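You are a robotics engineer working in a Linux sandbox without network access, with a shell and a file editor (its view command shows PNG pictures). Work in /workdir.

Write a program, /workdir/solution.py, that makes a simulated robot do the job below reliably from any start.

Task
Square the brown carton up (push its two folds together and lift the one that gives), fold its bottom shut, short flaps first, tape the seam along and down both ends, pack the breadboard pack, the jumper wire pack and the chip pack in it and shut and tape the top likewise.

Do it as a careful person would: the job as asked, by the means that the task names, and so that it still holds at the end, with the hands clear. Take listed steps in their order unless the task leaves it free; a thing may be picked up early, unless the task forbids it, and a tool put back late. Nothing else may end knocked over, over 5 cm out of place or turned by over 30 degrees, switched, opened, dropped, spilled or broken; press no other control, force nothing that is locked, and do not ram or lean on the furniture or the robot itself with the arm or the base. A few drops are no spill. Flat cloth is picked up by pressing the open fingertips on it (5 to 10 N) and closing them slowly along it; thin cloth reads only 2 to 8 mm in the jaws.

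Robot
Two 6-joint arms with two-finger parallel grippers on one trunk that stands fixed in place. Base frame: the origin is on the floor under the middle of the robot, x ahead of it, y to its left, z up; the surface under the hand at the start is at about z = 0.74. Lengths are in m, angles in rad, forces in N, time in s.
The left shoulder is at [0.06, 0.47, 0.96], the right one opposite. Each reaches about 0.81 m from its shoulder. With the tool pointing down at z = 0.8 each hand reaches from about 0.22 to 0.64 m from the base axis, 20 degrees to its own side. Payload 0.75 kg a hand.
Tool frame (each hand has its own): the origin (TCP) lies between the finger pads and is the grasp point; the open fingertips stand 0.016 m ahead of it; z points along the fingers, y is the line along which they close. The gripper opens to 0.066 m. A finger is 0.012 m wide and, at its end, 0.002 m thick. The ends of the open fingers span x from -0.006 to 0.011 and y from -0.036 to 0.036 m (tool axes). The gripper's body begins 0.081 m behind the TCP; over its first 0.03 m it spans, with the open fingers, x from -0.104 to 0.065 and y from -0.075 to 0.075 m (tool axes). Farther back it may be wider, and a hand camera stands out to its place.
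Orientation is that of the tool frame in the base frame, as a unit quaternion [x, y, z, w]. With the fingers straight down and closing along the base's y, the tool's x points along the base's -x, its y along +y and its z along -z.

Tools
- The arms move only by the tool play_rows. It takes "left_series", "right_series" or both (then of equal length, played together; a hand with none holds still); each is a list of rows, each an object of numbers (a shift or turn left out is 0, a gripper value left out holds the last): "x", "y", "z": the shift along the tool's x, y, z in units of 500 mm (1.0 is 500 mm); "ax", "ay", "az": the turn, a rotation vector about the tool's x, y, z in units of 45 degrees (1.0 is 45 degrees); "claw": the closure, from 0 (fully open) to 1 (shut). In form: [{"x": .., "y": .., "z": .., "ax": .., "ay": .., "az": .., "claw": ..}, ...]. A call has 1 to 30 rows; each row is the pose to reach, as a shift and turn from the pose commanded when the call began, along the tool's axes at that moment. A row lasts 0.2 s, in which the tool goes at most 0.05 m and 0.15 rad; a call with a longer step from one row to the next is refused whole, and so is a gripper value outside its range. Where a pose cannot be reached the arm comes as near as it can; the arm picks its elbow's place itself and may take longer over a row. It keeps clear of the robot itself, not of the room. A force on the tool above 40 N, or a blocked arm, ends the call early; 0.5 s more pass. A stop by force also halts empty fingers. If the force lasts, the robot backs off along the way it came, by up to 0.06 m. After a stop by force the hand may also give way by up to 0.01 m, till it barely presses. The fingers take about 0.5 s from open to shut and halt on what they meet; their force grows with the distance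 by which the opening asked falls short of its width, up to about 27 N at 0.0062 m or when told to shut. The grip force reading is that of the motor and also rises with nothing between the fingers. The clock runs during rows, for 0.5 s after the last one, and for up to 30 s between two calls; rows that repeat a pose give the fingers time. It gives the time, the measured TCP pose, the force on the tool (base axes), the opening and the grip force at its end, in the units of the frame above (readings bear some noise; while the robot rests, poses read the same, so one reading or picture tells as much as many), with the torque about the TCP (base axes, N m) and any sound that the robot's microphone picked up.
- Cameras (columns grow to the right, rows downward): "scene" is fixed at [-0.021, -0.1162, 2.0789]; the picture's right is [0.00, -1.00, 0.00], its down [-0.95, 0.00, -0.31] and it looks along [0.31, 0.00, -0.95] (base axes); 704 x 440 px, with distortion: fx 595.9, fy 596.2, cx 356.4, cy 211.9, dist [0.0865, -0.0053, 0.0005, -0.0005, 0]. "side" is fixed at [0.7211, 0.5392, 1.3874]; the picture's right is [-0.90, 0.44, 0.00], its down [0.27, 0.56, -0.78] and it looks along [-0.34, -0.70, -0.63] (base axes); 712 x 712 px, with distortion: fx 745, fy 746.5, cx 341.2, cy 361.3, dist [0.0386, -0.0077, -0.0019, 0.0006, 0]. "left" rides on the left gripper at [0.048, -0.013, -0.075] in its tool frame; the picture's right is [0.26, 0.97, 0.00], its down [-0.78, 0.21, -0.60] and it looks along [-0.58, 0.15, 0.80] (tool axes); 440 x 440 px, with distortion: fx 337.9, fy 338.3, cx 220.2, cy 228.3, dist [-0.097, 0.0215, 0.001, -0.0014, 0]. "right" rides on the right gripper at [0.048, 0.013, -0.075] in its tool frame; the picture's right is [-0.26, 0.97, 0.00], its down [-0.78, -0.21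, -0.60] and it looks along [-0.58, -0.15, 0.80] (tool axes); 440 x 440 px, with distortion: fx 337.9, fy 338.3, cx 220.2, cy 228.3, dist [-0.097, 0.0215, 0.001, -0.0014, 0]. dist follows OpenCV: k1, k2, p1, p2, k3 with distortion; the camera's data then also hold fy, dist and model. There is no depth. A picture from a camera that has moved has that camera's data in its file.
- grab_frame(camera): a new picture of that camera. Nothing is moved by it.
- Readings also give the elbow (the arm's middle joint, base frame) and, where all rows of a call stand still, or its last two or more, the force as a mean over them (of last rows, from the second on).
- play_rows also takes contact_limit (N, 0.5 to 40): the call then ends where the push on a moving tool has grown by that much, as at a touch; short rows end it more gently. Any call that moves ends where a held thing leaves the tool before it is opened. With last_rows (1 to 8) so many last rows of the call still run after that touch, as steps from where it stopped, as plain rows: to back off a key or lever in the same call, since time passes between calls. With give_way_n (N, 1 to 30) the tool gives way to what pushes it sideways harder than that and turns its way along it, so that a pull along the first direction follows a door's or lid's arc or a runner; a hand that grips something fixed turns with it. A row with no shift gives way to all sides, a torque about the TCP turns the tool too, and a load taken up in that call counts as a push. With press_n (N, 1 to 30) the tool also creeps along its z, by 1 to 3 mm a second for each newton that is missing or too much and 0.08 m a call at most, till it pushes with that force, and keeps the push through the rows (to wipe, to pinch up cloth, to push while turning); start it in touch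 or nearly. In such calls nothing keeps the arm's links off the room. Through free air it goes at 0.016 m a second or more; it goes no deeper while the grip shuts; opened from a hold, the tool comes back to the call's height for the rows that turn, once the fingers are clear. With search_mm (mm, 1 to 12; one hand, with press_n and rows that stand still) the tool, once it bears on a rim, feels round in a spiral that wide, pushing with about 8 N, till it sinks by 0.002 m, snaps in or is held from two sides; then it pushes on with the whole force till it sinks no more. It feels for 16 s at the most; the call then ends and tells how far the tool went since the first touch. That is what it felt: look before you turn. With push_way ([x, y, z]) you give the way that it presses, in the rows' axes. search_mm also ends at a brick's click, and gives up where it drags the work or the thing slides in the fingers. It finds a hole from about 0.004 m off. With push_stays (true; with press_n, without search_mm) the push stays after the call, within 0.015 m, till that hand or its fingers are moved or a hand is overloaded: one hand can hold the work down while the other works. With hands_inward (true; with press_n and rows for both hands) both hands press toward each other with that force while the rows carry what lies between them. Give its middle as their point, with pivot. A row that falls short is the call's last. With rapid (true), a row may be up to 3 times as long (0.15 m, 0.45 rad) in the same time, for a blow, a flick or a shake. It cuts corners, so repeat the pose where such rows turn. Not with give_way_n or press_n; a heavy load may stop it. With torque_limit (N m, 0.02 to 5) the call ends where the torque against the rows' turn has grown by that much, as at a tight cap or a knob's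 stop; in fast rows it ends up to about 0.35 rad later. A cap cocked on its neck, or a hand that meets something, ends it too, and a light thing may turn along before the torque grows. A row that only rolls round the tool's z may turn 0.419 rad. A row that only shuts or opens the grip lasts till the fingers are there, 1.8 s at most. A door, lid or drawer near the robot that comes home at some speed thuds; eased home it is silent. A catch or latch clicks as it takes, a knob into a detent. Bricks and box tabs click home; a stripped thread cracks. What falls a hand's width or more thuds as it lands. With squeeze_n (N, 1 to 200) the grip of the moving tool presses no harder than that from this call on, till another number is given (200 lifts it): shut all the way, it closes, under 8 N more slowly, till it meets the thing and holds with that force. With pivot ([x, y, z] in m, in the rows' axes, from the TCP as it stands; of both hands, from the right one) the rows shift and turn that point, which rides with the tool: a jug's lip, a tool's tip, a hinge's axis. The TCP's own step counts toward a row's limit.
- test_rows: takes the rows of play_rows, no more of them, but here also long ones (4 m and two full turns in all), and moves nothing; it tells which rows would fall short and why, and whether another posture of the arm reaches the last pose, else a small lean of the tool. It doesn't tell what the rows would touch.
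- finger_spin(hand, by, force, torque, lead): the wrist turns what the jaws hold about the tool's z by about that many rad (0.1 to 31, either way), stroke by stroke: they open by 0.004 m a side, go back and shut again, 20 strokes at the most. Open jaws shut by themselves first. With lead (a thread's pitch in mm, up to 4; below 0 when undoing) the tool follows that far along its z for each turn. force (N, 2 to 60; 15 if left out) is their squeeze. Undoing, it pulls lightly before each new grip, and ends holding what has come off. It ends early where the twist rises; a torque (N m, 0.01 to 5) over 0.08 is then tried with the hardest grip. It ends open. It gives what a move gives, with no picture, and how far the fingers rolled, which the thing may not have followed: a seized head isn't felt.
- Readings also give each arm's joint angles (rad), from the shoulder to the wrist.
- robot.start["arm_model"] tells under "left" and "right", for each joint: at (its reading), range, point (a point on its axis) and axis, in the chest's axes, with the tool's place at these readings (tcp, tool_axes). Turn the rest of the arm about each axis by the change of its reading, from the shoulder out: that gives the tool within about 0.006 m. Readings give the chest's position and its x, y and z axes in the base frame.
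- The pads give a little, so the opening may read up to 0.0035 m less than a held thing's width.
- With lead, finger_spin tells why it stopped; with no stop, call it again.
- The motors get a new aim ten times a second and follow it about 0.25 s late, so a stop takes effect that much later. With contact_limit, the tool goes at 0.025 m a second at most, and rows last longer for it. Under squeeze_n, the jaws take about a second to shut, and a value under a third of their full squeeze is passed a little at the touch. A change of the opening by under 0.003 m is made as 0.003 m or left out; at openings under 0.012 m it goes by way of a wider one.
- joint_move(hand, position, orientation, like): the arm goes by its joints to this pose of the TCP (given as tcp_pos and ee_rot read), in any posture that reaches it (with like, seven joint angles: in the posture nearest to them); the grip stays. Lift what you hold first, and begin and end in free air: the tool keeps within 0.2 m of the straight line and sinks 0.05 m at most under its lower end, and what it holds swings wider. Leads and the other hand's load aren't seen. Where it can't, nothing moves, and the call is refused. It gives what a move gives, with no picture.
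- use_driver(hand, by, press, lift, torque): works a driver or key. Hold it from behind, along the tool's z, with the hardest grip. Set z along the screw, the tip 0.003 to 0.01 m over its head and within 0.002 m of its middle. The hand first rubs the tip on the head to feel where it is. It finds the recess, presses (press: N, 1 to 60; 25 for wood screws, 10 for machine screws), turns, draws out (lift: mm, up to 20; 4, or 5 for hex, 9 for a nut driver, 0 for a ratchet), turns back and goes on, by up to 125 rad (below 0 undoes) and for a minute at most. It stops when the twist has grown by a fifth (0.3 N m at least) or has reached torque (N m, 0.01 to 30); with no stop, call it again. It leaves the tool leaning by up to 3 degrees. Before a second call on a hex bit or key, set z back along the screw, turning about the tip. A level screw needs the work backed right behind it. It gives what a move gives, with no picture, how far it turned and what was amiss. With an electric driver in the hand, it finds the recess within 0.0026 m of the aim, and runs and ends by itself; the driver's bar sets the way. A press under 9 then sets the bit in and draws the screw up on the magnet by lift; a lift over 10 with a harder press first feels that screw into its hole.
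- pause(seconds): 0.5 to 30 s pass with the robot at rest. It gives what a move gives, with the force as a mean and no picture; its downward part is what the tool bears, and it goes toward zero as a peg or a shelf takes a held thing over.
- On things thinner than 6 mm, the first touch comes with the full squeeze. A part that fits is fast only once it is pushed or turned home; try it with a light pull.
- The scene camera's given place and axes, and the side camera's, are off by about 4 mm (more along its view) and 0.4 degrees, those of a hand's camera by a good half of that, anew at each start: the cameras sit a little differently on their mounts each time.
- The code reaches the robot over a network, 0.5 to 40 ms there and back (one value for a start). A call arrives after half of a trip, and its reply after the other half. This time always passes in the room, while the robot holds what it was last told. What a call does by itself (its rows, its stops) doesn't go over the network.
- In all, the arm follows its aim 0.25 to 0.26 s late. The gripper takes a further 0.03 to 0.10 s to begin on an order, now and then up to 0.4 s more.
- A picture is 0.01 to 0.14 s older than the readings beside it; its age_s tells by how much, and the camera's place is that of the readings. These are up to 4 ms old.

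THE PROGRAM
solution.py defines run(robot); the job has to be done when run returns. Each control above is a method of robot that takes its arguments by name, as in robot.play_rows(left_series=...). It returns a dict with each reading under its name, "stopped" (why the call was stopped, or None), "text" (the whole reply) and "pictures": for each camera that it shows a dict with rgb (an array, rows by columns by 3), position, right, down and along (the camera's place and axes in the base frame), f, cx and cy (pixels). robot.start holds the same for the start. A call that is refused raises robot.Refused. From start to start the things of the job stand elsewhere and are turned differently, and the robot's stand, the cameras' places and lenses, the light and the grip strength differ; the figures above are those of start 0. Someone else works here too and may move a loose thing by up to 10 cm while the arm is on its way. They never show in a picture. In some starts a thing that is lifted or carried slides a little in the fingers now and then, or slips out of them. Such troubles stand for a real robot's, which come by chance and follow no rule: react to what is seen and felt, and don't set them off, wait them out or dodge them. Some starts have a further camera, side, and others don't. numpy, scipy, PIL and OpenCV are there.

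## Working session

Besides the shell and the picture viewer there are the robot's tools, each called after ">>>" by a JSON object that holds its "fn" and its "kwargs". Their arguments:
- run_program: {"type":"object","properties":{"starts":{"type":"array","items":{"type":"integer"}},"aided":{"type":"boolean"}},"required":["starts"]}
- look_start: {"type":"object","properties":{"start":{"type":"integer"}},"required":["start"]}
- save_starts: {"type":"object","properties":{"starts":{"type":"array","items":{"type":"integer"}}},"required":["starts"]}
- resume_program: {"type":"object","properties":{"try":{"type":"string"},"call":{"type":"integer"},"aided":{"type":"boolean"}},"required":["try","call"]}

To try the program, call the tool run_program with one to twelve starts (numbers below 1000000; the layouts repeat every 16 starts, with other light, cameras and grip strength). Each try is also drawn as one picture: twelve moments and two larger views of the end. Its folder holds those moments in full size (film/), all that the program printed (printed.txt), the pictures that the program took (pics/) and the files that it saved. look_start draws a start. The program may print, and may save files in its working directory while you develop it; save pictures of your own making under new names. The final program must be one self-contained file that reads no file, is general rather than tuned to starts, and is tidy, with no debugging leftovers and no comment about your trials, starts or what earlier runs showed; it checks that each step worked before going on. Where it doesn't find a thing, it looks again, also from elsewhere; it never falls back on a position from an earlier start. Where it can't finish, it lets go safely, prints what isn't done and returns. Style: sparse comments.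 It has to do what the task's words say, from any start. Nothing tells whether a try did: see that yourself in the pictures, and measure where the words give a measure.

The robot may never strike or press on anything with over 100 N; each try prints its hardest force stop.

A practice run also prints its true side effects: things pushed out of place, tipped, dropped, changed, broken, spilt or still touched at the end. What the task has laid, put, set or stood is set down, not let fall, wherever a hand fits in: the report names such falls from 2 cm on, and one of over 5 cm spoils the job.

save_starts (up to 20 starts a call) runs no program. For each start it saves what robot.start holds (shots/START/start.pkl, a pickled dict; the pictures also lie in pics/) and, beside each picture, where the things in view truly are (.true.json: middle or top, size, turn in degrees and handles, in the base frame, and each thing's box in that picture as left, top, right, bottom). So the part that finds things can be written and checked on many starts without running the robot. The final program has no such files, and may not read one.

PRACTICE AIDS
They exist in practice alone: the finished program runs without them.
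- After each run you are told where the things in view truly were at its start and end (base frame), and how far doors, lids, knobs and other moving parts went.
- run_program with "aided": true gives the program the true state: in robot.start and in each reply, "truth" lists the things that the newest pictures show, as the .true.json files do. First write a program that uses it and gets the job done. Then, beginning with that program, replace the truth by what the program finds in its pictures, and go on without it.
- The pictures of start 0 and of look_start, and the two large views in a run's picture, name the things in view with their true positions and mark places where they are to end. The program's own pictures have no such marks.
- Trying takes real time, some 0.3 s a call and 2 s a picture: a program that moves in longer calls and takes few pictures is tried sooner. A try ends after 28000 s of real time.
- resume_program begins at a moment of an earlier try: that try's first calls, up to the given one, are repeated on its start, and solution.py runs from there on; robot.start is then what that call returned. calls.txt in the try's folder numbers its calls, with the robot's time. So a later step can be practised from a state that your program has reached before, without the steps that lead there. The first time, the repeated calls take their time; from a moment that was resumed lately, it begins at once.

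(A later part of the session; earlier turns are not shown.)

```bash
cd /workdir && ls && wc -l p/*.py dev/*.py && cat mk
```

```text
dev
mk
mm
p
pics
runs
shots
solution.py
start0
v
   135 p/a_geo.py
   243 p/b_arms.py
   214 p/c_eye.py
   164 p/d_look.py
   160 p/e_packs.py
   213 p/m_job.py
    81 p/n_flaps.py
   133 p/o_tape.py
    23 p/q_job.py
    89 p/z_dev.py
   128 dev/base.py
    17 dev/cal.py
    38 dev/calfit.py
    20 dev/calfit2.py
    42 dev/calv.py
    17 dev/camerr.py
    11 dev/crop.py
    17 dev/e1.py
    27 dev/e2.py
    24 dev/e3.py
    18 dev/e4.py
     3 dev/env.py
    28 dev/fit.py
    20 dev/g1.py
    35 dev/gun.py
    31 dev/hooks.py
    49 dev/kin.py
    13 dev/last.py
    23 dev/layouts.py
    17 dev/lg.py
   123 dev/mock.py
    16 dev/mont.py
   213 dev/old_m_job.py
    27 dev/packs.py
    17 dev/pv.py
    46 dev/s1.py
    22 dev/s2.py
    55 dev/sq.py
     8 dev/sub.py
     5 dev/t.py
     5 dev/tail.py
    34 dev/util.py
    92 dev/x.py
    94 dev/x2.py
    36 dev/x3.py
     9 dev/x4.py
    28 dev/x5.py
    12 dev/x6.py
  2875 total
#!/usr/bin/env python3
# mk EXPERIMENT.py [RUN MARK [AS]]: build a dev solution.py, optionally resuming at a mark of a run
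import sys,glob,pickle,base64,zlib
a=sys.argv[1:]; res=None
if len(a)>1:
    R=glob.glob(f'/workdir/runs/{int(a[1]):03d}_*')[0]; n,st=pickle.load(open(R+'/marks.pkl','rb'))[a[2]]
    res=(a[-1],n,base64.b64encode(zlib.compress(st)).decode()); print('resume',R.split('/')[-1],n)
s=''.join(open(f).read() for f in sorted(glob.glob('/workdir/p/*.py')))+f'RESUME={res!r}\n'+open(a[0]).read()
open('/workdir/solution.py','w').write(s)
```

View /workdir/v/m.png

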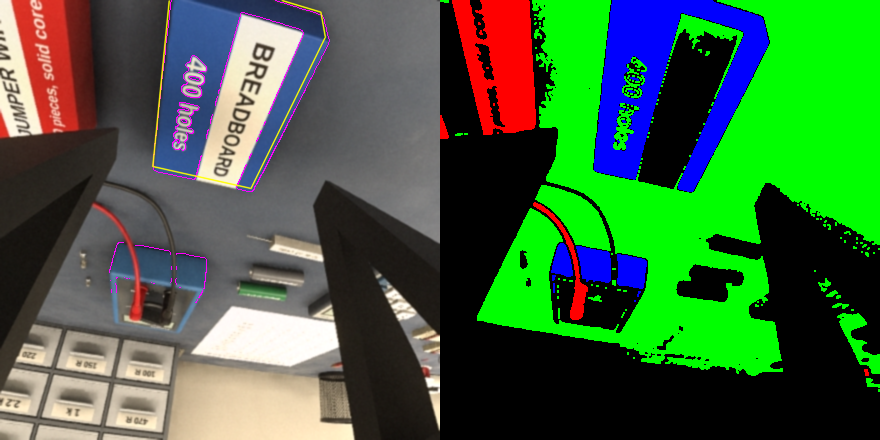

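```bash
cd /workdir && cat p/a_geo.py p/b_arms.py
```

```text
import copy
import math
from itertools import product

import cv2
import numpy as np
from scipy import ndimage
from scipy.spatial import KDTree
from scipy.spatial.transform import Rotation as Rot

HANDS = ("left", "right")
SIDE = {"left": 1.0, "right": -1.0}
TABLE, BENCH, PLATFORM = 0.74, 0.8, 0.83
DOWN = np.diag([-1.0, 1.0, -1.0])


def V(*a):
    return np.array(a, float)


X, Y, UP = V(1, 0, 0), V(0, 1, 0), V(0, 0, 1)


def unit(v):
    return np.asarray(v, float) / np.linalg.norm(v)


def rv(v):
    return Rot.from_rotvec(v).as_matrix()


def rlog(R):
    return Rot.from_matrix(R).as_rotvec()


def turn(axis, a):
    c, s = math.cos(a), math.sin(a)
    if axis == 0:
        return np.array([[1, 0, 0], [0, c, -s], [0, s, c]])
    if axis == 1:
        return np.array([[c, 0, s], [0, 1, 0], [-s, 0, c]])
    return np.array([[c, -s, 0], [s, c, 0], [0, 0, 1]])


def Rx(deg):
    return turn(0, math.radians(deg))


def Ry(deg):
    return turn(1, math.radians(deg))


def Rz(deg):
    return turn(2, math.radians(deg))


def cos(deg):
    return math.cos(math.radians(deg))


def sin(deg):
    return math.sin(math.radians(deg))


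def tan(deg):
    return math.tan(math.radians(deg))


def frame(z, y):
    z = unit(z)
    y = unit(y - z * np.dot(y, z))
    return np.column_stack([np.cross(y, z), y, z])


def leaning(h, tilt):
    """The hand points down and leans out to its own side."""
    return Rx(-SIDE[h] * tilt) @ DOWN


# Arm kinematics

SHOULDER = {"left": V(0.06, 0.47, 0.96), "right": V(0.06, -0.47, 0.96)}
UPPER, BENT, FORE, HAND, REACH = math.hypot(0.3, 0.06), math.atan2(0.06, 0.3), 0.3, 0.2, 0.599
LIMITS = np.array([[-3.05, 3.05], [-1.81, 1.22], [0.04, 3.1], [-3.05, 3.05], [-1.83, 2.19], [-3.05, 3.05]])
TOOL0 = np.array([[0, 0, 1.0], [0, 1, 0], [-1, 0, 0]])


def joints_of(reply, h):
    q, s = reply[h + "_joint angles"], -SIDE[h]
    return V(s * q[0], q[1], q[3], s * q[4], q[5], s * q[6])


def chain(h, q):
    """The joints' axes, points on them, and the tool's pose."""
    R1 = turn(2, q[0])
    elbow = SHOULDER[h] + R1 @ turn(1, q[1]) @ V(0.06, 0, 0.3)
    R3 = R1 @ turn(1, q[1] + q[2] - math.pi / 2)
    wrist = elbow + R3[:, 0] * FORE
    R4 = R3 @ turn(0, q[3])
    R = R4 @ turn(1, q[4]) @ turn(0, q[5]) @ TOOL0
    axes = np.array([UP, R1[:, 1], R1[:, 1], R3[:, 0], R4[:, 1], R[:, 2]])
    points = np.array([SHOULDER[h], SHOULDER[h], elbow, wrist, wrist, wrist])
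    return axes, points, wrist + R[:, 2] * HAND, R


def fk(h, q):
    return chain(h, q)[2:]


def postures(h, p, R):
    w = p - R[:, 2] * HAND - SHOULDER[h]
    r, d = math.hypot(w[0], w[1]), np.linalg.norm(w)
    if not 0.1 < d < UPPER + FORE - 1e-4:
        return []
    q1 = math.atan2(w[1], w[0])
    q2 = math.atan2(r, w[2]) - math.acos((UPPER ** 2 + d * d - FORE ** 2) / (2 * UPPER * d)) - BENT
    q3 = math.acos((d * d - UPPER ** 2 - FORE ** 2) / (2 * UPPER * FORE)) + BENT
    M = (turn(2, q1) @ turn(1, q2 + q3 - math.pi / 2)).T @ R @ TOOL0.T
    return [V(q1, q2, q3, math.atan2(s * M[1, 0], -s * M[2, 0]), s * math.acos(np.clip(M[0, 0], -1, 1)),
              math.atan2(s * M[0, 1], s * M[0, 2])) for s in (1, -1)]


def ik(h, p, R, near):
    return min(postures(h, p, R), key=lambda q: np.abs(q - near).sum(), default=None)


def posture(h, p, R, bend=1):
    """The joint angles for a pose, with the wrist bent to the given side."""
    return next((q for q in postures(h, p, R) if q[4] * bend > 0), None)


def margin(q):
    return -9.0 if q is None else float(min((q - LIMITS[:, 0]).min(), (LIMITS[:, 1] - q).min()))


# Moving the arms

SAG = V(0, -0.0135, -0.0095, 0, 0, 0)
RUB = 0.85 * V(0.0027, 0.0115, 0.0095, 0.0035, 0.0035, 0.003)
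STIFF = V(70, 225, 225, 70, 130, 9)


class Trouble(Exception):
    pass


def capped(v, most):
    return v * min(1.0, most / max(np.linalg.norm(v), 1e-9))


class Arm:
    """What one arm is to do: its point `tip` (tool axes) belongs at `at`, turned as `R`, and pushes with `press`.
    `lead` and `twist` are small corrections learnt from the readings."""

    def __init__(self, side, reply):
        self.side = side
        self.offsets, self.base, self.tip = np.zeros(6), np.zeros(3), np.zeros(3)
        self.read(reply)
        self.restart(self.q)

    def restart(self, q):
        self.goal, self.drift = q, np.zeros(6)
        self.cmd, self.aim = fk(self.side, q - self.offsets), self.fk(q)
        self.at, self.R = self.aim[0] + self.aim[1] @ self.tip, self.aim[1]
        self.lead, self.twist, self.press, self.pressed = np.zeros((4, 3))
        self.yields = False

    def read(self, reply):
        h = self.side
        told = joints_of(reply, h)
        self.q = told + self.offsets
        self.tcp, self.axes = self.fk(self.q)
        self.tcp = self.tcp + reply[h + "_tcp_pos"] - fk(h, told)[0]
        self.push = -V(*reply[h + "_contact_force"])
        self.width = reply[h + "_width"]

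    def fk(self, q):
        p, R = fk(self.side, q)
        return p + self.base, R

    def posture(self, p, R, bend=1):
        return posture(self.side, p - self.base, R, bend)

    def margin(self, q):
        return -9.0 if q is None else min(margin(q), margin(q - self.offsets))

    @property
    def pos(self):
        return self.tcp + self.axes @ self.tip

    def use(self, tip):
        self.at = self.at + self.R @ (tip - self.tip)
        self.lead = self.lead + (rv(self.twist) - np.eye(3)) @ self.R @ (tip - self.tip)
        self.tip = tip

    def pose(self):
        """The TCP's pose; where the arm is too short, the hand leans toward the shoulder."""
        at, R = self.at + self.lead, rv(self.twist) @ self.R
        for _ in range(50):
            hand = R @ (self.tip + UP * HAND)
            back = SHOULDER[self.side] + self.base - at + hand
            if np.linalg.norm(back) < REACH:
                break
            R = rv(unit(np.cross(back, hand)) * 0.005) @ R
        return at - R @ self.tip, R

    def order(self, p, R, press):
        """The command that brings the soft joints to this pose against sag, friction and the push."""
        q = ik(self.side, p - self.base, R, self.goal)
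        if self.margin(q) < 0.03 or np.abs(q - self.goal).max() > 0.9:
            raise Trouble(f"the {self.side} arm cannot reach {np.round(p, 3)}")
        self.drift = np.clip(self.drift + (q - self.goal) / 0.002, -1, 1)
        self.goal, self.aim, self.pressed = q, (p, R), press
        axes, points = chain(self.side, q)[:2]
        bend = np.cross(axes, p - self.base + R @ self.tip - points) @ press / STIFF
        return fk(self.side, q - self.offsets + SAG + RUB * self.drift + bend)

    def trim(self, by_force=True, gain=0.7, most=0.007):
        """Correct by the last reading: by the place, and along the push by the force."""
        miss, along = self.at - self.pos, np.zeros(3)
        if self.yields:
            way = unit(self.press)
            lack = ((self.pressed - self.push) @ way) * (0.0017 - 0.0011 * way[2] ** 2) * by_force
            along = way * np.clip(self.lead @ way + gain * np.clip(lack, -0.012, 0.012), -0.03, 0.03)
            self.lead, miss = self.lead - way * (self.lead @ way), miss - way * (miss @ way)
        self.lead = along + capped(self.lead + gain * miss, most)
        self.twist = capped(self.twist + gain * rlog(self.R @ self.axes.T), 0.04)

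    def rebase(self):
        """Take the place reached as the aim, with the command unchanged."""
        self.lead, self.at = self.lead + self.at - self.pos, self.pos

    def relax(self):
        self.at = self.pos
        self.lead, self.twist, self.press = np.zeros((3, 3))


class Arms:
    def __init__(self, robot):
        self.robot = robot
        self.arm = {h: Arm(h, robot.start) for h in HANDS}
        self.left, self.right = self.arm["left"], self.arm["right"]
        self.heard = ""

    def take(self, reply):
        self.reply = reply
        self.heard += reply.get("heard") or ""
        for a in self.arm.values():
            a.read(reply)

    def play(self, paths, **options):
        """paths: hand -> one (position, axes, claw) for each row."""
        n = max(map(len, paths.values()))
        trial = {h: copy.copy(self.arm[h]) for h in paths}
        orders = {h: [] for h in paths}
        for k in range(n):
            legs, parts = {}, 1
            for h, a in trial.items():
                p, R, claw = paths[h][min(k, len(paths[h]) - 1)]
                (p0, R0), a.cmd = a.cmd, a.order(p, R, a.pressed + (a.press - a.pressed) / min(n - k, max(3 - k, 1)))
                legs[h] = (p0, R0, a.cmd[0] - p0, rlog(R0.T @ a.cmd[1]), claw)
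                parts = max(parts, math.ceil(np.linalg.norm(legs[h][2]) / 0.048), math.ceil(np.linalg.norm(legs[h][3]) / 0.145))
            for h, (p0, R0, shift, spin, claw) in legs.items():
                orders[h] += [(p0 + shift * s, R0 @ rv(spin * s), claw) for s in np.arange(1, parts + 1) / parts]
        n = max(map(len, orders.values()))
        for i in range(0, n, 30):
            series = {}
            for h, path in orders.items():
                a = self.arm[h]
                p0, R0 = a.cmd
                rows = series[h + "_series"] = []
                for p, R, claw in path[i:i + 30]:
                    step = np.r_[R0.T @ (p - p0) / 0.5, rlog(R0.T @ R) / (math.pi / 4)]
                    rows.append(dict(zip(("x", "y", "z", "ax", "ay", "az"), map(float, step))))
                    if claw is not None:
                        rows[-1]["claw"] = float(claw)
                a.cmd, a.goal, a.aim, a.drift, a.pressed = (p, R), trial[h].goal, trial[h].aim, trial[h].drift, trial[h].pressed
            self.take(self.robot.play_rows(**series, **options))
            if self.reply["stopped"]:
                for h in paths:
                    self.arm[h].restart(self.arm[h].q)
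                raise Trouble(f"a move was stopped: {self.reply['stopped']}")
        for h in paths:
            a = self.arm[h]
            if np.abs(a.q - a.goal).max() > 1:
                a.restart(a.q)
                raise Trouble(f"the {h} arm did not follow")

    def go(self, ways, step=0.035, hold=0, **options):
        """ways: hand -> waypoint or list of them, each (place, axes, claw); None keeps. Hands go in step."""
        ways = {h: w if isinstance(w, list) else [w] for h, w in ways.items()}
        paths = {h: [] for h in ways}
        last = {h: self.arm[h].aim for h in ways}
        for k in range(max(map(len, ways.values()))):
            legs, n = {}, 1
            for h, way in ways.items():
                a = self.arm[h]
                at, R, claw = (*way[min(k, len(way) - 1)], None, None, None)[:3]
                a.at, a.R = a.at if at is None else at, a.R if R is None else R
                (p0, R0), (p1, R1) = last[h], a.pose()
                legs[h] = (p0 + R0 @ a.tip, p1 + R1 @ a.tip, R0, rlog(R0.T @ R1), claw)
                far = max(np.linalg.norm(p1 - p0), np.linalg.norm(legs[h][1] - legs[h][0]))
                n = max(n, math.ceil(far / step), math.ceil(np.linalg.norm(legs[h][3]) / min(0.11, 6 * step)))
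                last[h] = (p1, R1)
            for h, (t0, t1, R0, spin, claw) in legs.items():
                for s in np.arange(1, n + 1) / n:
                    R = R0 @ rv(spin * s)
                    paths[h].append((t0 + (t1 - t0) * s - R @ self.arm[h].tip, R, claw))
        self.play({h: path + path[-1:] * hold for h, path in paths.items()}, **options)

    def steer(self, ways, push={}, brace={}, step=0.02, by_force=True, **options):
        """Like go, after a correction by the last reading. push: hand -> force that it is to keep up,
        brace: hand -> force that it is to bear in its place."""
        for h in ways:
            a = self.arm[h]
            a.press, a.yields = push.get(h, brace.get(h, np.zeros(3))), h in push
            a.trim(by_force)
        self.go(ways, step, **options)

    def settle(self, hands=HANDS, within=0.0015, push={}, tries=4):
        for _ in range(tries):
            off = []
            for h in hands:
                a = self.arm[h]
                miss = a.at - a.pos
                if h in push:
                    way = unit(push[h])
                    miss += way * ((np.linalg.norm(push[h]) - a.push @ way) * 0.0008 - miss @ way)
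                off.append(np.linalg.norm(miss))
            if max(off) < within:
                return
            self.steer({h: () for h in hands}, push)

    def feel(self, hands, way=-UP, force=5.0, far=0.04, step=0.003):
        """Creep on till each hand bears on something; gives the places, None for no touch."""
        rest = {h: self.arm[h].push @ way for h in hands}
        found = {}
        for _ in range(math.ceil(far / step)):
            self.go({h: (self.arm[h].at + way * step,) for h in hands if h not in found})
            found.update({h: self.arm[h].pos for h in hands if h not in found and self.arm[h].push @ way > rest[h] + force})
            if len(found) == len(hands):
                break
        return {h: found.get(h) for h in hands}

    def swing(self, goals, hold=0, bend=1):
        """Go by the joints through free air. goals: hand -> (place, axes, claw)."""
        spans, n = {}, 1
        for h, goal in goals.items():
            a = self.arm[h]
            a.relax()
            a.at, a.R, claw = (*goal, None)[:3]
            q1 = a.posture(*a.pose(), bend)
            if a.margin(q1) < 0.03:
                raise Trouble(f"the {h} arm cannot reach {np.round(a.at, 3)}")
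            q0 = a.goal
            spans[h] = (q0, q1, claw)
            poses = [fk(h, q0 + (q1 - q0) * s) for s in np.linspace(0, 1, 21)]
            for (p0, R0), (p1, R1) in zip(poses, poses[1:]):
                n = max(n, math.ceil(20 * np.linalg.norm(p1 - p0) / 0.04), math.ceil(20 * np.linalg.norm(rlog(R0.T @ R1)) / 0.12))
        paths = {h: [] for h in goals}
        for h, (q0, q1, claw) in spans.items():
            lowest = min(fk(h, q0)[0][2], fk(h, q1)[0][2])
            for k in range(1, n + hold + 1):
                q = q0 + (q1 - q0) * min(k / n, 1)
                p, R = fk(h, q)
                raised = ik(h, V(*p[:2], max(p[2], lowest)), R, q)
                paths[h].append((*self.arm[h].fk(q if raised is None else np.r_[raised[:3], q[3:]]), claw))
        self.play(paths)

    def travel(self, h, q):
        """A joint move, which also sets the commanded pose anew."""
        a, s = self.arm[h], -SIDE[h]
        told = q - a.offsets
        p, R = fk(h, told)
        like = V(s * told[0], told[1], 0, told[2], s * told[3], told[4], s * told[5])
        self.take(self.robot.joint_move(hand=h, position=p.tolist(), orientation=Rot.from_matrix(R).as_quat().tolist(),
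                                        like=like.tolist()))
        a.restart(q)
```

```bash
cd /workdir && cat p/c_eye.py p/d_look.py
```

```text
# Seeing: things are told by their tint (log red/green, log blue/green) and placed by their outline against the table

TINT = {"table": V(-0.24, -0.28), "bench": V(-0.04, 0.07), "card": V(0.27, -0.45), "roll": V(0.45, -0.9),
        "red": V(0.8, -0.25), "blue": V(-0.4, 0.35), "green": V(-0.7, -0.6)}
RANGE = {"table": ((-0.42, -0.45), (-0.1, -0.12)), "bench": ((-0.15, -0.04), (0.04, 0.19)),
         "card": ((0.17, -0.7), (0.42, -0.33)), "roll": ((0.33, -2), (0.75, -0.74)),
         "red": ((0.7, -0.6), (3, 0.2)), "blue": ((-2, 0.24), (-0.2, 2)), "green": ((-3, -2), (-0.55, -0.42))}
CUBE = np.array([[a, b, c] for a in (-0.5, 0.5) for b in (-0.5, 0.5) for c in (-0.5, 0.5)])
CELL, BLEED = 0.002, 0.3
GRID = np.dstack(np.meshgrid(np.arange(0.12, 0.78, CELL), np.arange(-0.7, 0.7, CELL), indexing="ij"))


def grown(mask, n):
    return cv2.dilate(mask.astype(np.uint8), cv2.getStructuringElement(cv2.MORPH_ELLIPSE, (2 * n + 1, 2 * n + 1))) > 0


class View:
    def __init__(self, picture, cast=0.0):
        self.p = V(*picture["position"])
        self.R = Rot.from_matrix(np.column_stack([picture[k] for k in ("right", "down", "along")])).as_matrix()
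        self.f = picture["f"]
        self.K = np.array([[self.f, 0, picture["cx"]], [0, picture.get("fy", self.f), picture["cy"]], [0, 0, 1]])
        self.dist = V(*picture.get("dist", [0] * 5))
        self.rgb = cv2.GaussianBlur(np.asarray(picture["rgb"], np.float32), (0, 0), 0.7) + 4
        self.tint = np.log(self.rgb[..., ::2] / self.rgb[..., 1:2]) - cast
        table = self.mask("table")
        more = np.median(self.tint[table], 0) - TINT["table"] if table.mean() > 0.08 else 0.0
        self.tint, self.cast = self.tint - more, cast + more

    def moved(self, R, shift):
        """The same picture, with the camera turned about its middle and shifted."""
        view = copy.copy(self)
        view.R, view.p = R @ self.R, self.p + shift
        return view

    def mask(self, kind):
        low, high = RANGE[kind]
        return ndimage.binary_opening(((self.tint > low) & (self.tint < high)).all(-1), np.ones((2, 2)))

    def ideal(self, pixels):
        """Pixels as directions (x, y, 1) in the camera's axes."""
        if not len(pixels):
            return np.zeros((0, 2))
        return cv2.undistortPoints(np.asarray(pixels, float).reshape(-1, 1, 2), self.K, self.dist).reshape(-1, 2)

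    def flat(self, points):
        local = (points - self.p) @ self.R
        return local[..., :2] / np.maximum(local[..., 2:], 0.02)

    def pixels(self, points):
        xy = self.flat(points)
        r2 = np.minimum((xy ** 2).sum(-1, keepdims=True), 1.5)
        return xy * (1 + self.dist[0] * r2 + self.dist[1] * r2 ** 2) * np.diag(self.K)[:2] + self.K[:2, 2]

    def at_height(self, xy, z):
        rays = np.c_[xy, np.ones(len(xy))] @ self.R.T
        return self.p + rays * ((z - self.p[2]) / np.minimum(rays[:, 2:], -0.01))

    def plan(self, kind, z):
        """The mask of this kind on the grid, as if all lay at the height z."""
        pixels = self.pixels(np.dstack([GRID, np.full(GRID.shape[:2], z)])).astype(np.float32)
        return cv2.remap(self.mask(kind).astype(np.uint8), pixels, None, cv2.INTER_NEAREST) > 0

    def outline(self, kind, ground="table"):
        way = TINT[kind] - TINT[ground]
        level = (self.tint - TINT[ground]) @ way / (way @ way) - 0.5
        both = grown(self.mask(kind), 2) & grown(self.mask(ground), 2)
        found = []
        for dx, dy in ((1, 0), (0, 1)):
            ahead = np.roll(level, (-dy, -dx), (0, 1))
            y, x = np.nonzero((both & (level * ahead < 0))[:-1, :-1])
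            part = level[y, x] / (level[y, x] - ahead[y, x])
            found.append(np.c_[x + dx * part, y + dy * part])
        return self.ideal(np.vstack(found))

    def gaps(self, outline, parts):
        """How far, in pixels, each point of an outline lies outside a model made of convex parts."""
        gaps = np.full(len(outline), 9.0)
        for corners in self.flat(parts):
            hull = corners[cv2.convexHull(corners.astype(np.float32), returnPoints=False)[:, 0]]
            sides = np.roll(hull, -1, 0) - hull
            normals = sides[:, ::-1] * (1, -1) / (np.hypot(*sides.T)[:, None] + 1e-12)
            gaps = np.minimum(gaps, (normals @ outline.T - (normals * hull).sum(1)[:, None]).max(0))
        return gaps * self.f - BLEED

    def traced(self, corners, outline):
        """The share of a convex part's edge along which the outline runs."""
        hull = cv2.convexHull(self.flat(corners).astype(np.float32))[:, 0]
        sides = np.roll(hull, -1, 0) - hull
        edge = np.vstack([p + side * np.linspace(0, 1, 1 + min(int(np.hypot(*side) * self.f / 2), 300), False)[:, None]
                          for p, side in zip(hull, sides)])
        return (KDTree(outline).query(edge)[0] * self.f < 2).mean() if len(outline) else 0.0

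    def fills(self, corners, kind):
        """Whether this kind covers much of a convex part, and ends with it."""
        inside = np.zeros(self.tint.shape[:2], np.uint8)
        cv2.fillConvexPoly(inside, cv2.convexHull(np.round(self.pixels(corners)).astype(np.int32)), 1)
        mask, n = self.mask(kind), max(2, round(inside.sum() ** 0.5 / 12))
        rim = grown(inside, 3 * n) & ~grown(inside, n)
        LAST[:] = [mask[inside > 0].mean(), mask[rim].mean()] if inside.any() else [0, 0]
        return inside.any() and mask[inside > 0].mean() > 0.15 and mask[rim].mean() < 0.05


LAST = []
def blobs(mask, join=0):
    """The grid points of each patch in a mask, the largest first."""
    labels, n = ndimage.label(grown(mask, join))
    return sorted((GRID[(labels == k + 1) & mask] for k in range(n)), key=len, reverse=True)


def rectangle(points):
    """The middle, the sides and the long side's turn of the smallest rectangle round the points."""
    middle, sides, angle = cv2.minAreaRect(points.astype(np.float32))
    return V(*middle), V(max(sides), min(sides)), angle + 90 * (sides[0] < sides[1])


def wrapped(angle, period=180):
    return (angle + period / 2) % period - period / 2


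def sightings(views, model, gate, ground="table"):
    """For each view and kind, the outline within `gate` metres of the model's."""
    found = []
    for k, view in enumerate(views):
        for kind, parts in model.items():
            outline = view.outline(kind, ground)
            near = np.abs(view.gaps(outline, parts)) < gate * view.f / np.linalg.norm(parts.mean((0, 1)) - view.p)
            found.append((k, kind, outline[near][::1 + near.sum() // 300]))
    return found


def misfit(views, seen, model):
    return np.concatenate([views[k].gaps(outline, model[kind]) for k, kind, outline in seen])


def fitted(views, model, start, doubt, gate=0.02, ground="table"):
    """The values that make the model's outline fit the views, and how many points agree."""
    seen = sightings(views, model(*start), gate, ground)
    values = solve(lambda x: misfit(views, seen, model(*x)), V(*start), V(*doubt))
    return values, int((np.abs(misfit(views, seen, model(*values))) < 1.5).sum())


def block(middle, axes, size):
    return middle + CUBE * size @ axes.T


def solve(errors, start, doubt, scales=(12, 6, 3, 2, 1, 1, 1)):
    """A robust fit. errors(x) gives pixels; doubt is how far each value may be from its start."""
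    x, ones = np.zeros(len(start)), np.eye(len(start))
    for scale in scales:
        e = errors(start + x * doubt)
        slopes = np.array([errors(start + (x + 0.002 * one) * doubt) - e for one in ones]) / 0.002
        step = np.zeros(len(x))
        for _ in range(4):
            weighed = slopes * 0.2 / (scale ** 2 + (e + step @ slopes) ** 2)
            step = -np.linalg.solve(weighed @ slopes.T + ones, weighed @ e + x)
        x += step
    return start + x * doubt


# The things

LONG, SHORT, HIGH, FLAP, BOARD = 0.2, 0.14, 0.101, 0.07, 0.0037
SLOT = 0.004


def carton(middle, axes, shear=90, bottom=(0, 0, 0, 0), top=(0, 0, 0, 0)):
    """Its twelve panels. axes: from bottom to top, along the long walls, from the front wall to the back one.
    Flap angles go front, right, back, left."""
    slant = SHORT * V(0, -cos(shear), sin(shear)) / 2
    corners = [Y * LONG / 2 - slant, -Y * LONG / 2 - slant, -Y * LONG / 2 + slant, Y * LONG / 2 + slant]
    parts = []
    for k in range(4):
        side = corners[(k + 1) % 4] - corners[k]
        width, along = np.linalg.norm(side), unit(side)
        out = V(0, -along[2], along[1])
        centre = corners[k] + side / 2 + out * BOARD / 2
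        parts.append(block(centre, np.array([X, along, out]).T, (HIGH, width, BOARD)))
        for end, angle in ((-X, bottom[k]), (X, top[k])):
            way, face = end * cos(angle) - out * sin(angle), out * cos(angle) + end * sin(angle)
            hinge = centre + end * (HIGH / 2 + 0.001 - BOARD * (k % 2))
            parts.append(block(hinge + way * FLAP / 2, np.array([way, along, face]).T, (FLAP, width - 2 * SLOT, BOARD)))
    return middle + np.array(parts) @ axes.T


def lying(x, y, yaw, shear=2.2):
    """The carton on its front wall, whose middle is at x, y."""
    W = Rz(yaw)
    return {"card": carton(V(x, y, TABLE + BOARD) + W @ V(0, -cos(shear), sin(shear)) * SHORT / 2, W, shear)}


PACKS = {"breadboard pack": ("blue", V(0.092, 0.057, 0.02)), "jumper wire pack": ("red", V(0.086, 0.044, 0.026)),
         "chip pack": ("green", V(0.064, 0.042, 0.024))}


class Pack:
    """A pack as it lies: its middle, its turn, and its length, width and height."""

    def __init__(self, name, middle, yaw, size):
        self.name, self.middle, self.yaw, self.size = name, middle, yaw, size
        self.ground = middle[2] - size[2] / 2

    def depth(self, points):
        """How far the points are inside it."""
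        return (self.size / 2 - np.abs((points - self.middle) @ Rz(self.yaw))).min(-1)


def gun(x, y, yaw):
    """The lying tape gun's roll, whose middle is at x, y, and its handle."""
    roll = [V(0.054 * cos(a), 0.054 * sin(a), z) for a in range(0, 360, 10) for z in (0.005, 0.054)]
    handle = block(V(-0.1243, -0.0258, 0.0295), np.eye(3), (0.128, 0.021, 0.028))
    return {kind: V(x, y, TABLE) + np.array([part]) @ Rz(yaw).T for kind, part in (("roll", roll), ("red", handle))}


# Looking for things, and learning the errors of the arms and cameras

REST = {"left": V(0.24, 0.27, 1.06), "right": V(0.24, -0.45, 1.06)}
EYE = V(0.048, 0, -0.075)
SIGHT = unit(V(-0.42, 0, 0.91))
SURVEY = {"left": (V(0.3, 0.1, TABLE), V(0.5, 0.1, TABLE), V(0.4, -0.1, TABLE), V(0.36, 0.42, BENCH)),
          "right": (V(0.4, -0.48, TABLE), V(0.3, -0.3, TABLE), V(0.45, -0.2, TABLE))}
ON_BENCH = (GRID[..., 1] > 0.22) & (GRID[..., 0] < 0.53)
ARM_DOUBT = np.r_[0.02, 0.007, 0.01, 0.06, 0.06, 0.06, [0.003] * 3, [0.004] * 3, [0.002] * 3]


def tour(postures, start, n):
    """n postures that differ much from each other, in a short order."""
    apart = lambda a, b: np.linalg.norm((a - b) * (2, 2, 2, 1, 1, 0.7))
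    chosen, way = postures[:1], [start]
    while len(chosen) < min(n, len(postures)):
        chosen.append(max(postures, key=lambda q: min(apart(q, other) for other in chosen)))
    while chosen:
        way.append(chosen.pop(int(np.argmin([apart(q, way[-1]) for q in chosen]))))
    return way[1:]


class Seeing(Arms):
    def __init__(self, robot):
        super().__init__(robot)
        self.errors = {"left": np.zeros(15), "right": np.zeros(15), "scene": np.zeros(6)}
        self.cast = {}

    def rest(self, hands=HANDS):
        for h in hands:
            self.arm[h].use(np.zeros(3))
        self.swing({h: (REST[h], DOWN, 0) for h in hands})

    def raw(self, camera):
        view = View(self.robot.grab_frame(camera=camera)["pictures"][camera], self.cast.get(camera, 0.0))
        self.cast[camera] = view.cast
        return camera, view, joints_of(self.reply, camera) if camera in HANDS else None

    @staticmethod
    def base_shift(h, errors):
        """The readings are nearly right with the arm straight ahead."""
        ahead = posture(h, V(0.4, SHOULDER[h][1], 0.85), DOWN)
        return errors[6:9] + fk(h, ahead)[0] - fk(h, ahead + errors[:6])[0]

    def corrected(self, camera, view, q, errors):
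        """errors of a hand: joint offsets, base shift, camera turn, camera shift; else turn and shift."""
        if q is None:
            return view.moved(rv(errors[:3]), errors[3:])
        (p0, R0), (p1, R1) = fk(camera, q), fk(camera, q + errors[:6])
        place = p1 + self.base_shift(camera, errors) + R1 @ (R0.T @ (view.p - p0) + errors[12:])
        return view.moved(R1 @ rv(errors[9:12]) @ R0.T, place - view.p)

    def look(self, camera="scene"):
        return self.corrected(*self.raw(camera), self.errors[camera])

    def vantages(self, h, target, distances=(0.3,)):
        """Postures, in free air, from which the hand's camera sees the target; the upright ones first."""
        a, found = self.arm[h], []
        for tilt, pitch, spin, far in product((10, 25, 40, 55), (0, -20, 20), (0, 40, -40, 80, -80, 120, -120), distances):
            R = Rx(-SIDE[h] * tilt) @ Ry(pitch) @ Rz(-SIDE[h] * spin) @ DOWN
            p = target - R @ (EYE + SIGHT * far)
            q, wrist = a.posture(p, R), p - R[:, 2] * HAND
            if (a.margin(q) > 0.25 and q[4] > 0.35 and abs(q[3]) < 1.7 and 0.2 < p[0] < 0.52 and p[2] > 0.87
                    and min(p[1], wrist[1]) > -0.52 and (R @ SIGHT)[2] < -0.6):
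                found.append(q)
        return found

    def peer(self, h, q):
        self.arm[h].use(np.zeros(3))
        self.swing({h: (*self.arm[h].fk(q), 0)}, hold=2)

    def search(self, what, spot, hands=HANDS):
        """spot(view) finds the thing or gives None. Looks from above first, then with the hands."""
        found = spot(self.look())
        for h in hands:
            if found is not None:
                break
            for target in SURVEY[h]:
                for q in self.vantages(h, target)[:found is None]:
                    self.peer(h, q)
                    found = spot(self.look(h))
                    found = spot(self.look()) if found is None else found
            self.rest([h])
        if found is None:
            raise Trouble(f"the {what} is not to be seen")
        return found

    @staticmethod
    def spot_flat(view):
        for points in blobs(view.plan("card", TABLE + 0.01), 2)[:1]:
            middle, sides, angle = rectangle(points)
            if np.abs(sides - (0.34, 0.24)).max() < 0.05:
                yaw = wrapped(angle - 90)
                return fitted([view], lying, (*middle + Rz(yaw)[:2, 1] * SHORT / 2, yaw), (0.02, 0.02, 5))[0]

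    @staticmethod
    def spot_gun(view):
        handles = view.plan("red", TABLE + 0.04)
        for points in blobs(view.plan("roll", TABLE + 0.05) & (GRID[..., 0] < 0.66), 2)[:2]:
            if len(points) > 700:
                (x, y), _ = cv2.minEnclosingCircle(points[np.linalg.norm(points - np.median(points, 0), axis=1) < 0.07].astype(np.float32))
                red = np.c_[GRID[handles] - (x, y), np.zeros(handles.sum())]
                covered = lambda yaw: (np.abs(red @ Rz(yaw) - V(-0.125, -0.026, 0)) < (0.06, 0.015, 1)).all(1).sum()
                yaw = max(range(-180, 180, 5), key=covered)
                pose = fitted([view], gun, (x, y, yaw), (0.02, 0.02, 10))[0]
                shares = [view.traced(parts[0], view.outline(kind)) for kind, parts in gun(*pose).items()]
                if min(shares) > 0.2 and sum(shares) > 0.7:
                    return pose

    @staticmethod
    def spot_pack(view, name, near=None):
        """The pack, or None; with `near`, only if it is within 15 cm of that place."""
        kind, size = PACKS[name]
        best, found = 0.4, None
        for ground, z in (("table", TABLE), ("bench", BENCH)):
            seen = view.plan(kind, z + size[2]) & (ON_BENCH if ground == "bench" else GRID[..., 1] < 0.24)
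            for points in blobs(seen, 7)[:4]:
                middle, sides, yaw = rectangle(points)
                if len(points) < 60 or sides[0] > size[0] + 0.05 or (near is not None and np.linalg.norm(middle - near[:2]) > 0.15):
                    continue
                for lie in (size, size[[0, 2, 1]], size[[1, 2, 0]]):
                    model = lambda x, y, turn: {kind: block(V(x, y, z + lie[2] / 2), Rz(turn), lie)[None]}
                    for start in (yaw, yaw + 90):
                        (x, y, turn), _ = fitted([view], model, (*middle, start), (0.015, 0.015, 20), 0.03, ground)
                        corners = model(x, y, turn)[kind][0]
                        score = view.traced(corners, view.outline(kind, ground)) * (1 if lie is size else 0.8)
                        if score > best and view.fills(corners, kind):
                            best, found = score, Pack(name, V(x, y, z + lie[2] / 2), turn, lie)
                    if best > 0.6:
                        break
        return found

    def calibrate(self):
        """Both hands look at the flat carton from many sides; what makes all views agree is the errors."""
        for _ in range(3):
            flat = self.search("flat carton", self.spot_flat)
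            middle = V(*flat[:2], TABLE) - Rz(flat[2])[:, 1] * SHORT / 2
            shots = []
            for h in HANDS:
                for q in tour(self.vantages(h, middle + SIDE[h] * Y * 0.05, (0.23, 0.31)), self.arm[h].q, 9):
                    self.peer(h, q)
                    shots.append(self.raw(h))
                self.rest([h])
            shots.append(self.raw("scene"))
            again = self.spot_flat(self.corrected(*shots[-1], self.errors["scene"]))
            if again is None or np.abs((again - flat) / (0.004, 0.004, 1)).max() > 1:
                continue
            parts = lambda x: {"left": x[3:18], "right": x[18:33], "scene": x[33:]}
            views = lambda x: [self.corrected(*shot, parts(x)[shot[0]]) for shot in shots]
            x, doubt = np.r_[flat, np.zeros(36)], np.r_[0.02, 0.02, 3, ARM_DOUBT, ARM_DOUBT, [0.007] * 3, [0.005] * 3]
            seen = sightings(views(x), lying(*flat), 0.06)
            x = solve(lambda x: misfit(views(x), seen, lying(*x[:3])), x, doubt, (40, 30, 20, 12, 6, 3, 2, 1, 1, 1))
            good = (np.abs(misfit(views(x), seen, lying(*x[:3]))) < 1.5).mean()
            note(self, "cal", shots, x, good)
            if good > 0.7:
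                self.errors = parts(x)
                for h, a in self.arm.items():
                    a.offsets, a.base = self.errors[h][:6], self.base_shift(h, self.errors[h])
                    a.read(self.reply)
                    self.travel(h, a.posture(REST[h], DOWN))
                return x[:3]
        raise Trouble("the cameras do not agree on where the carton is")
```

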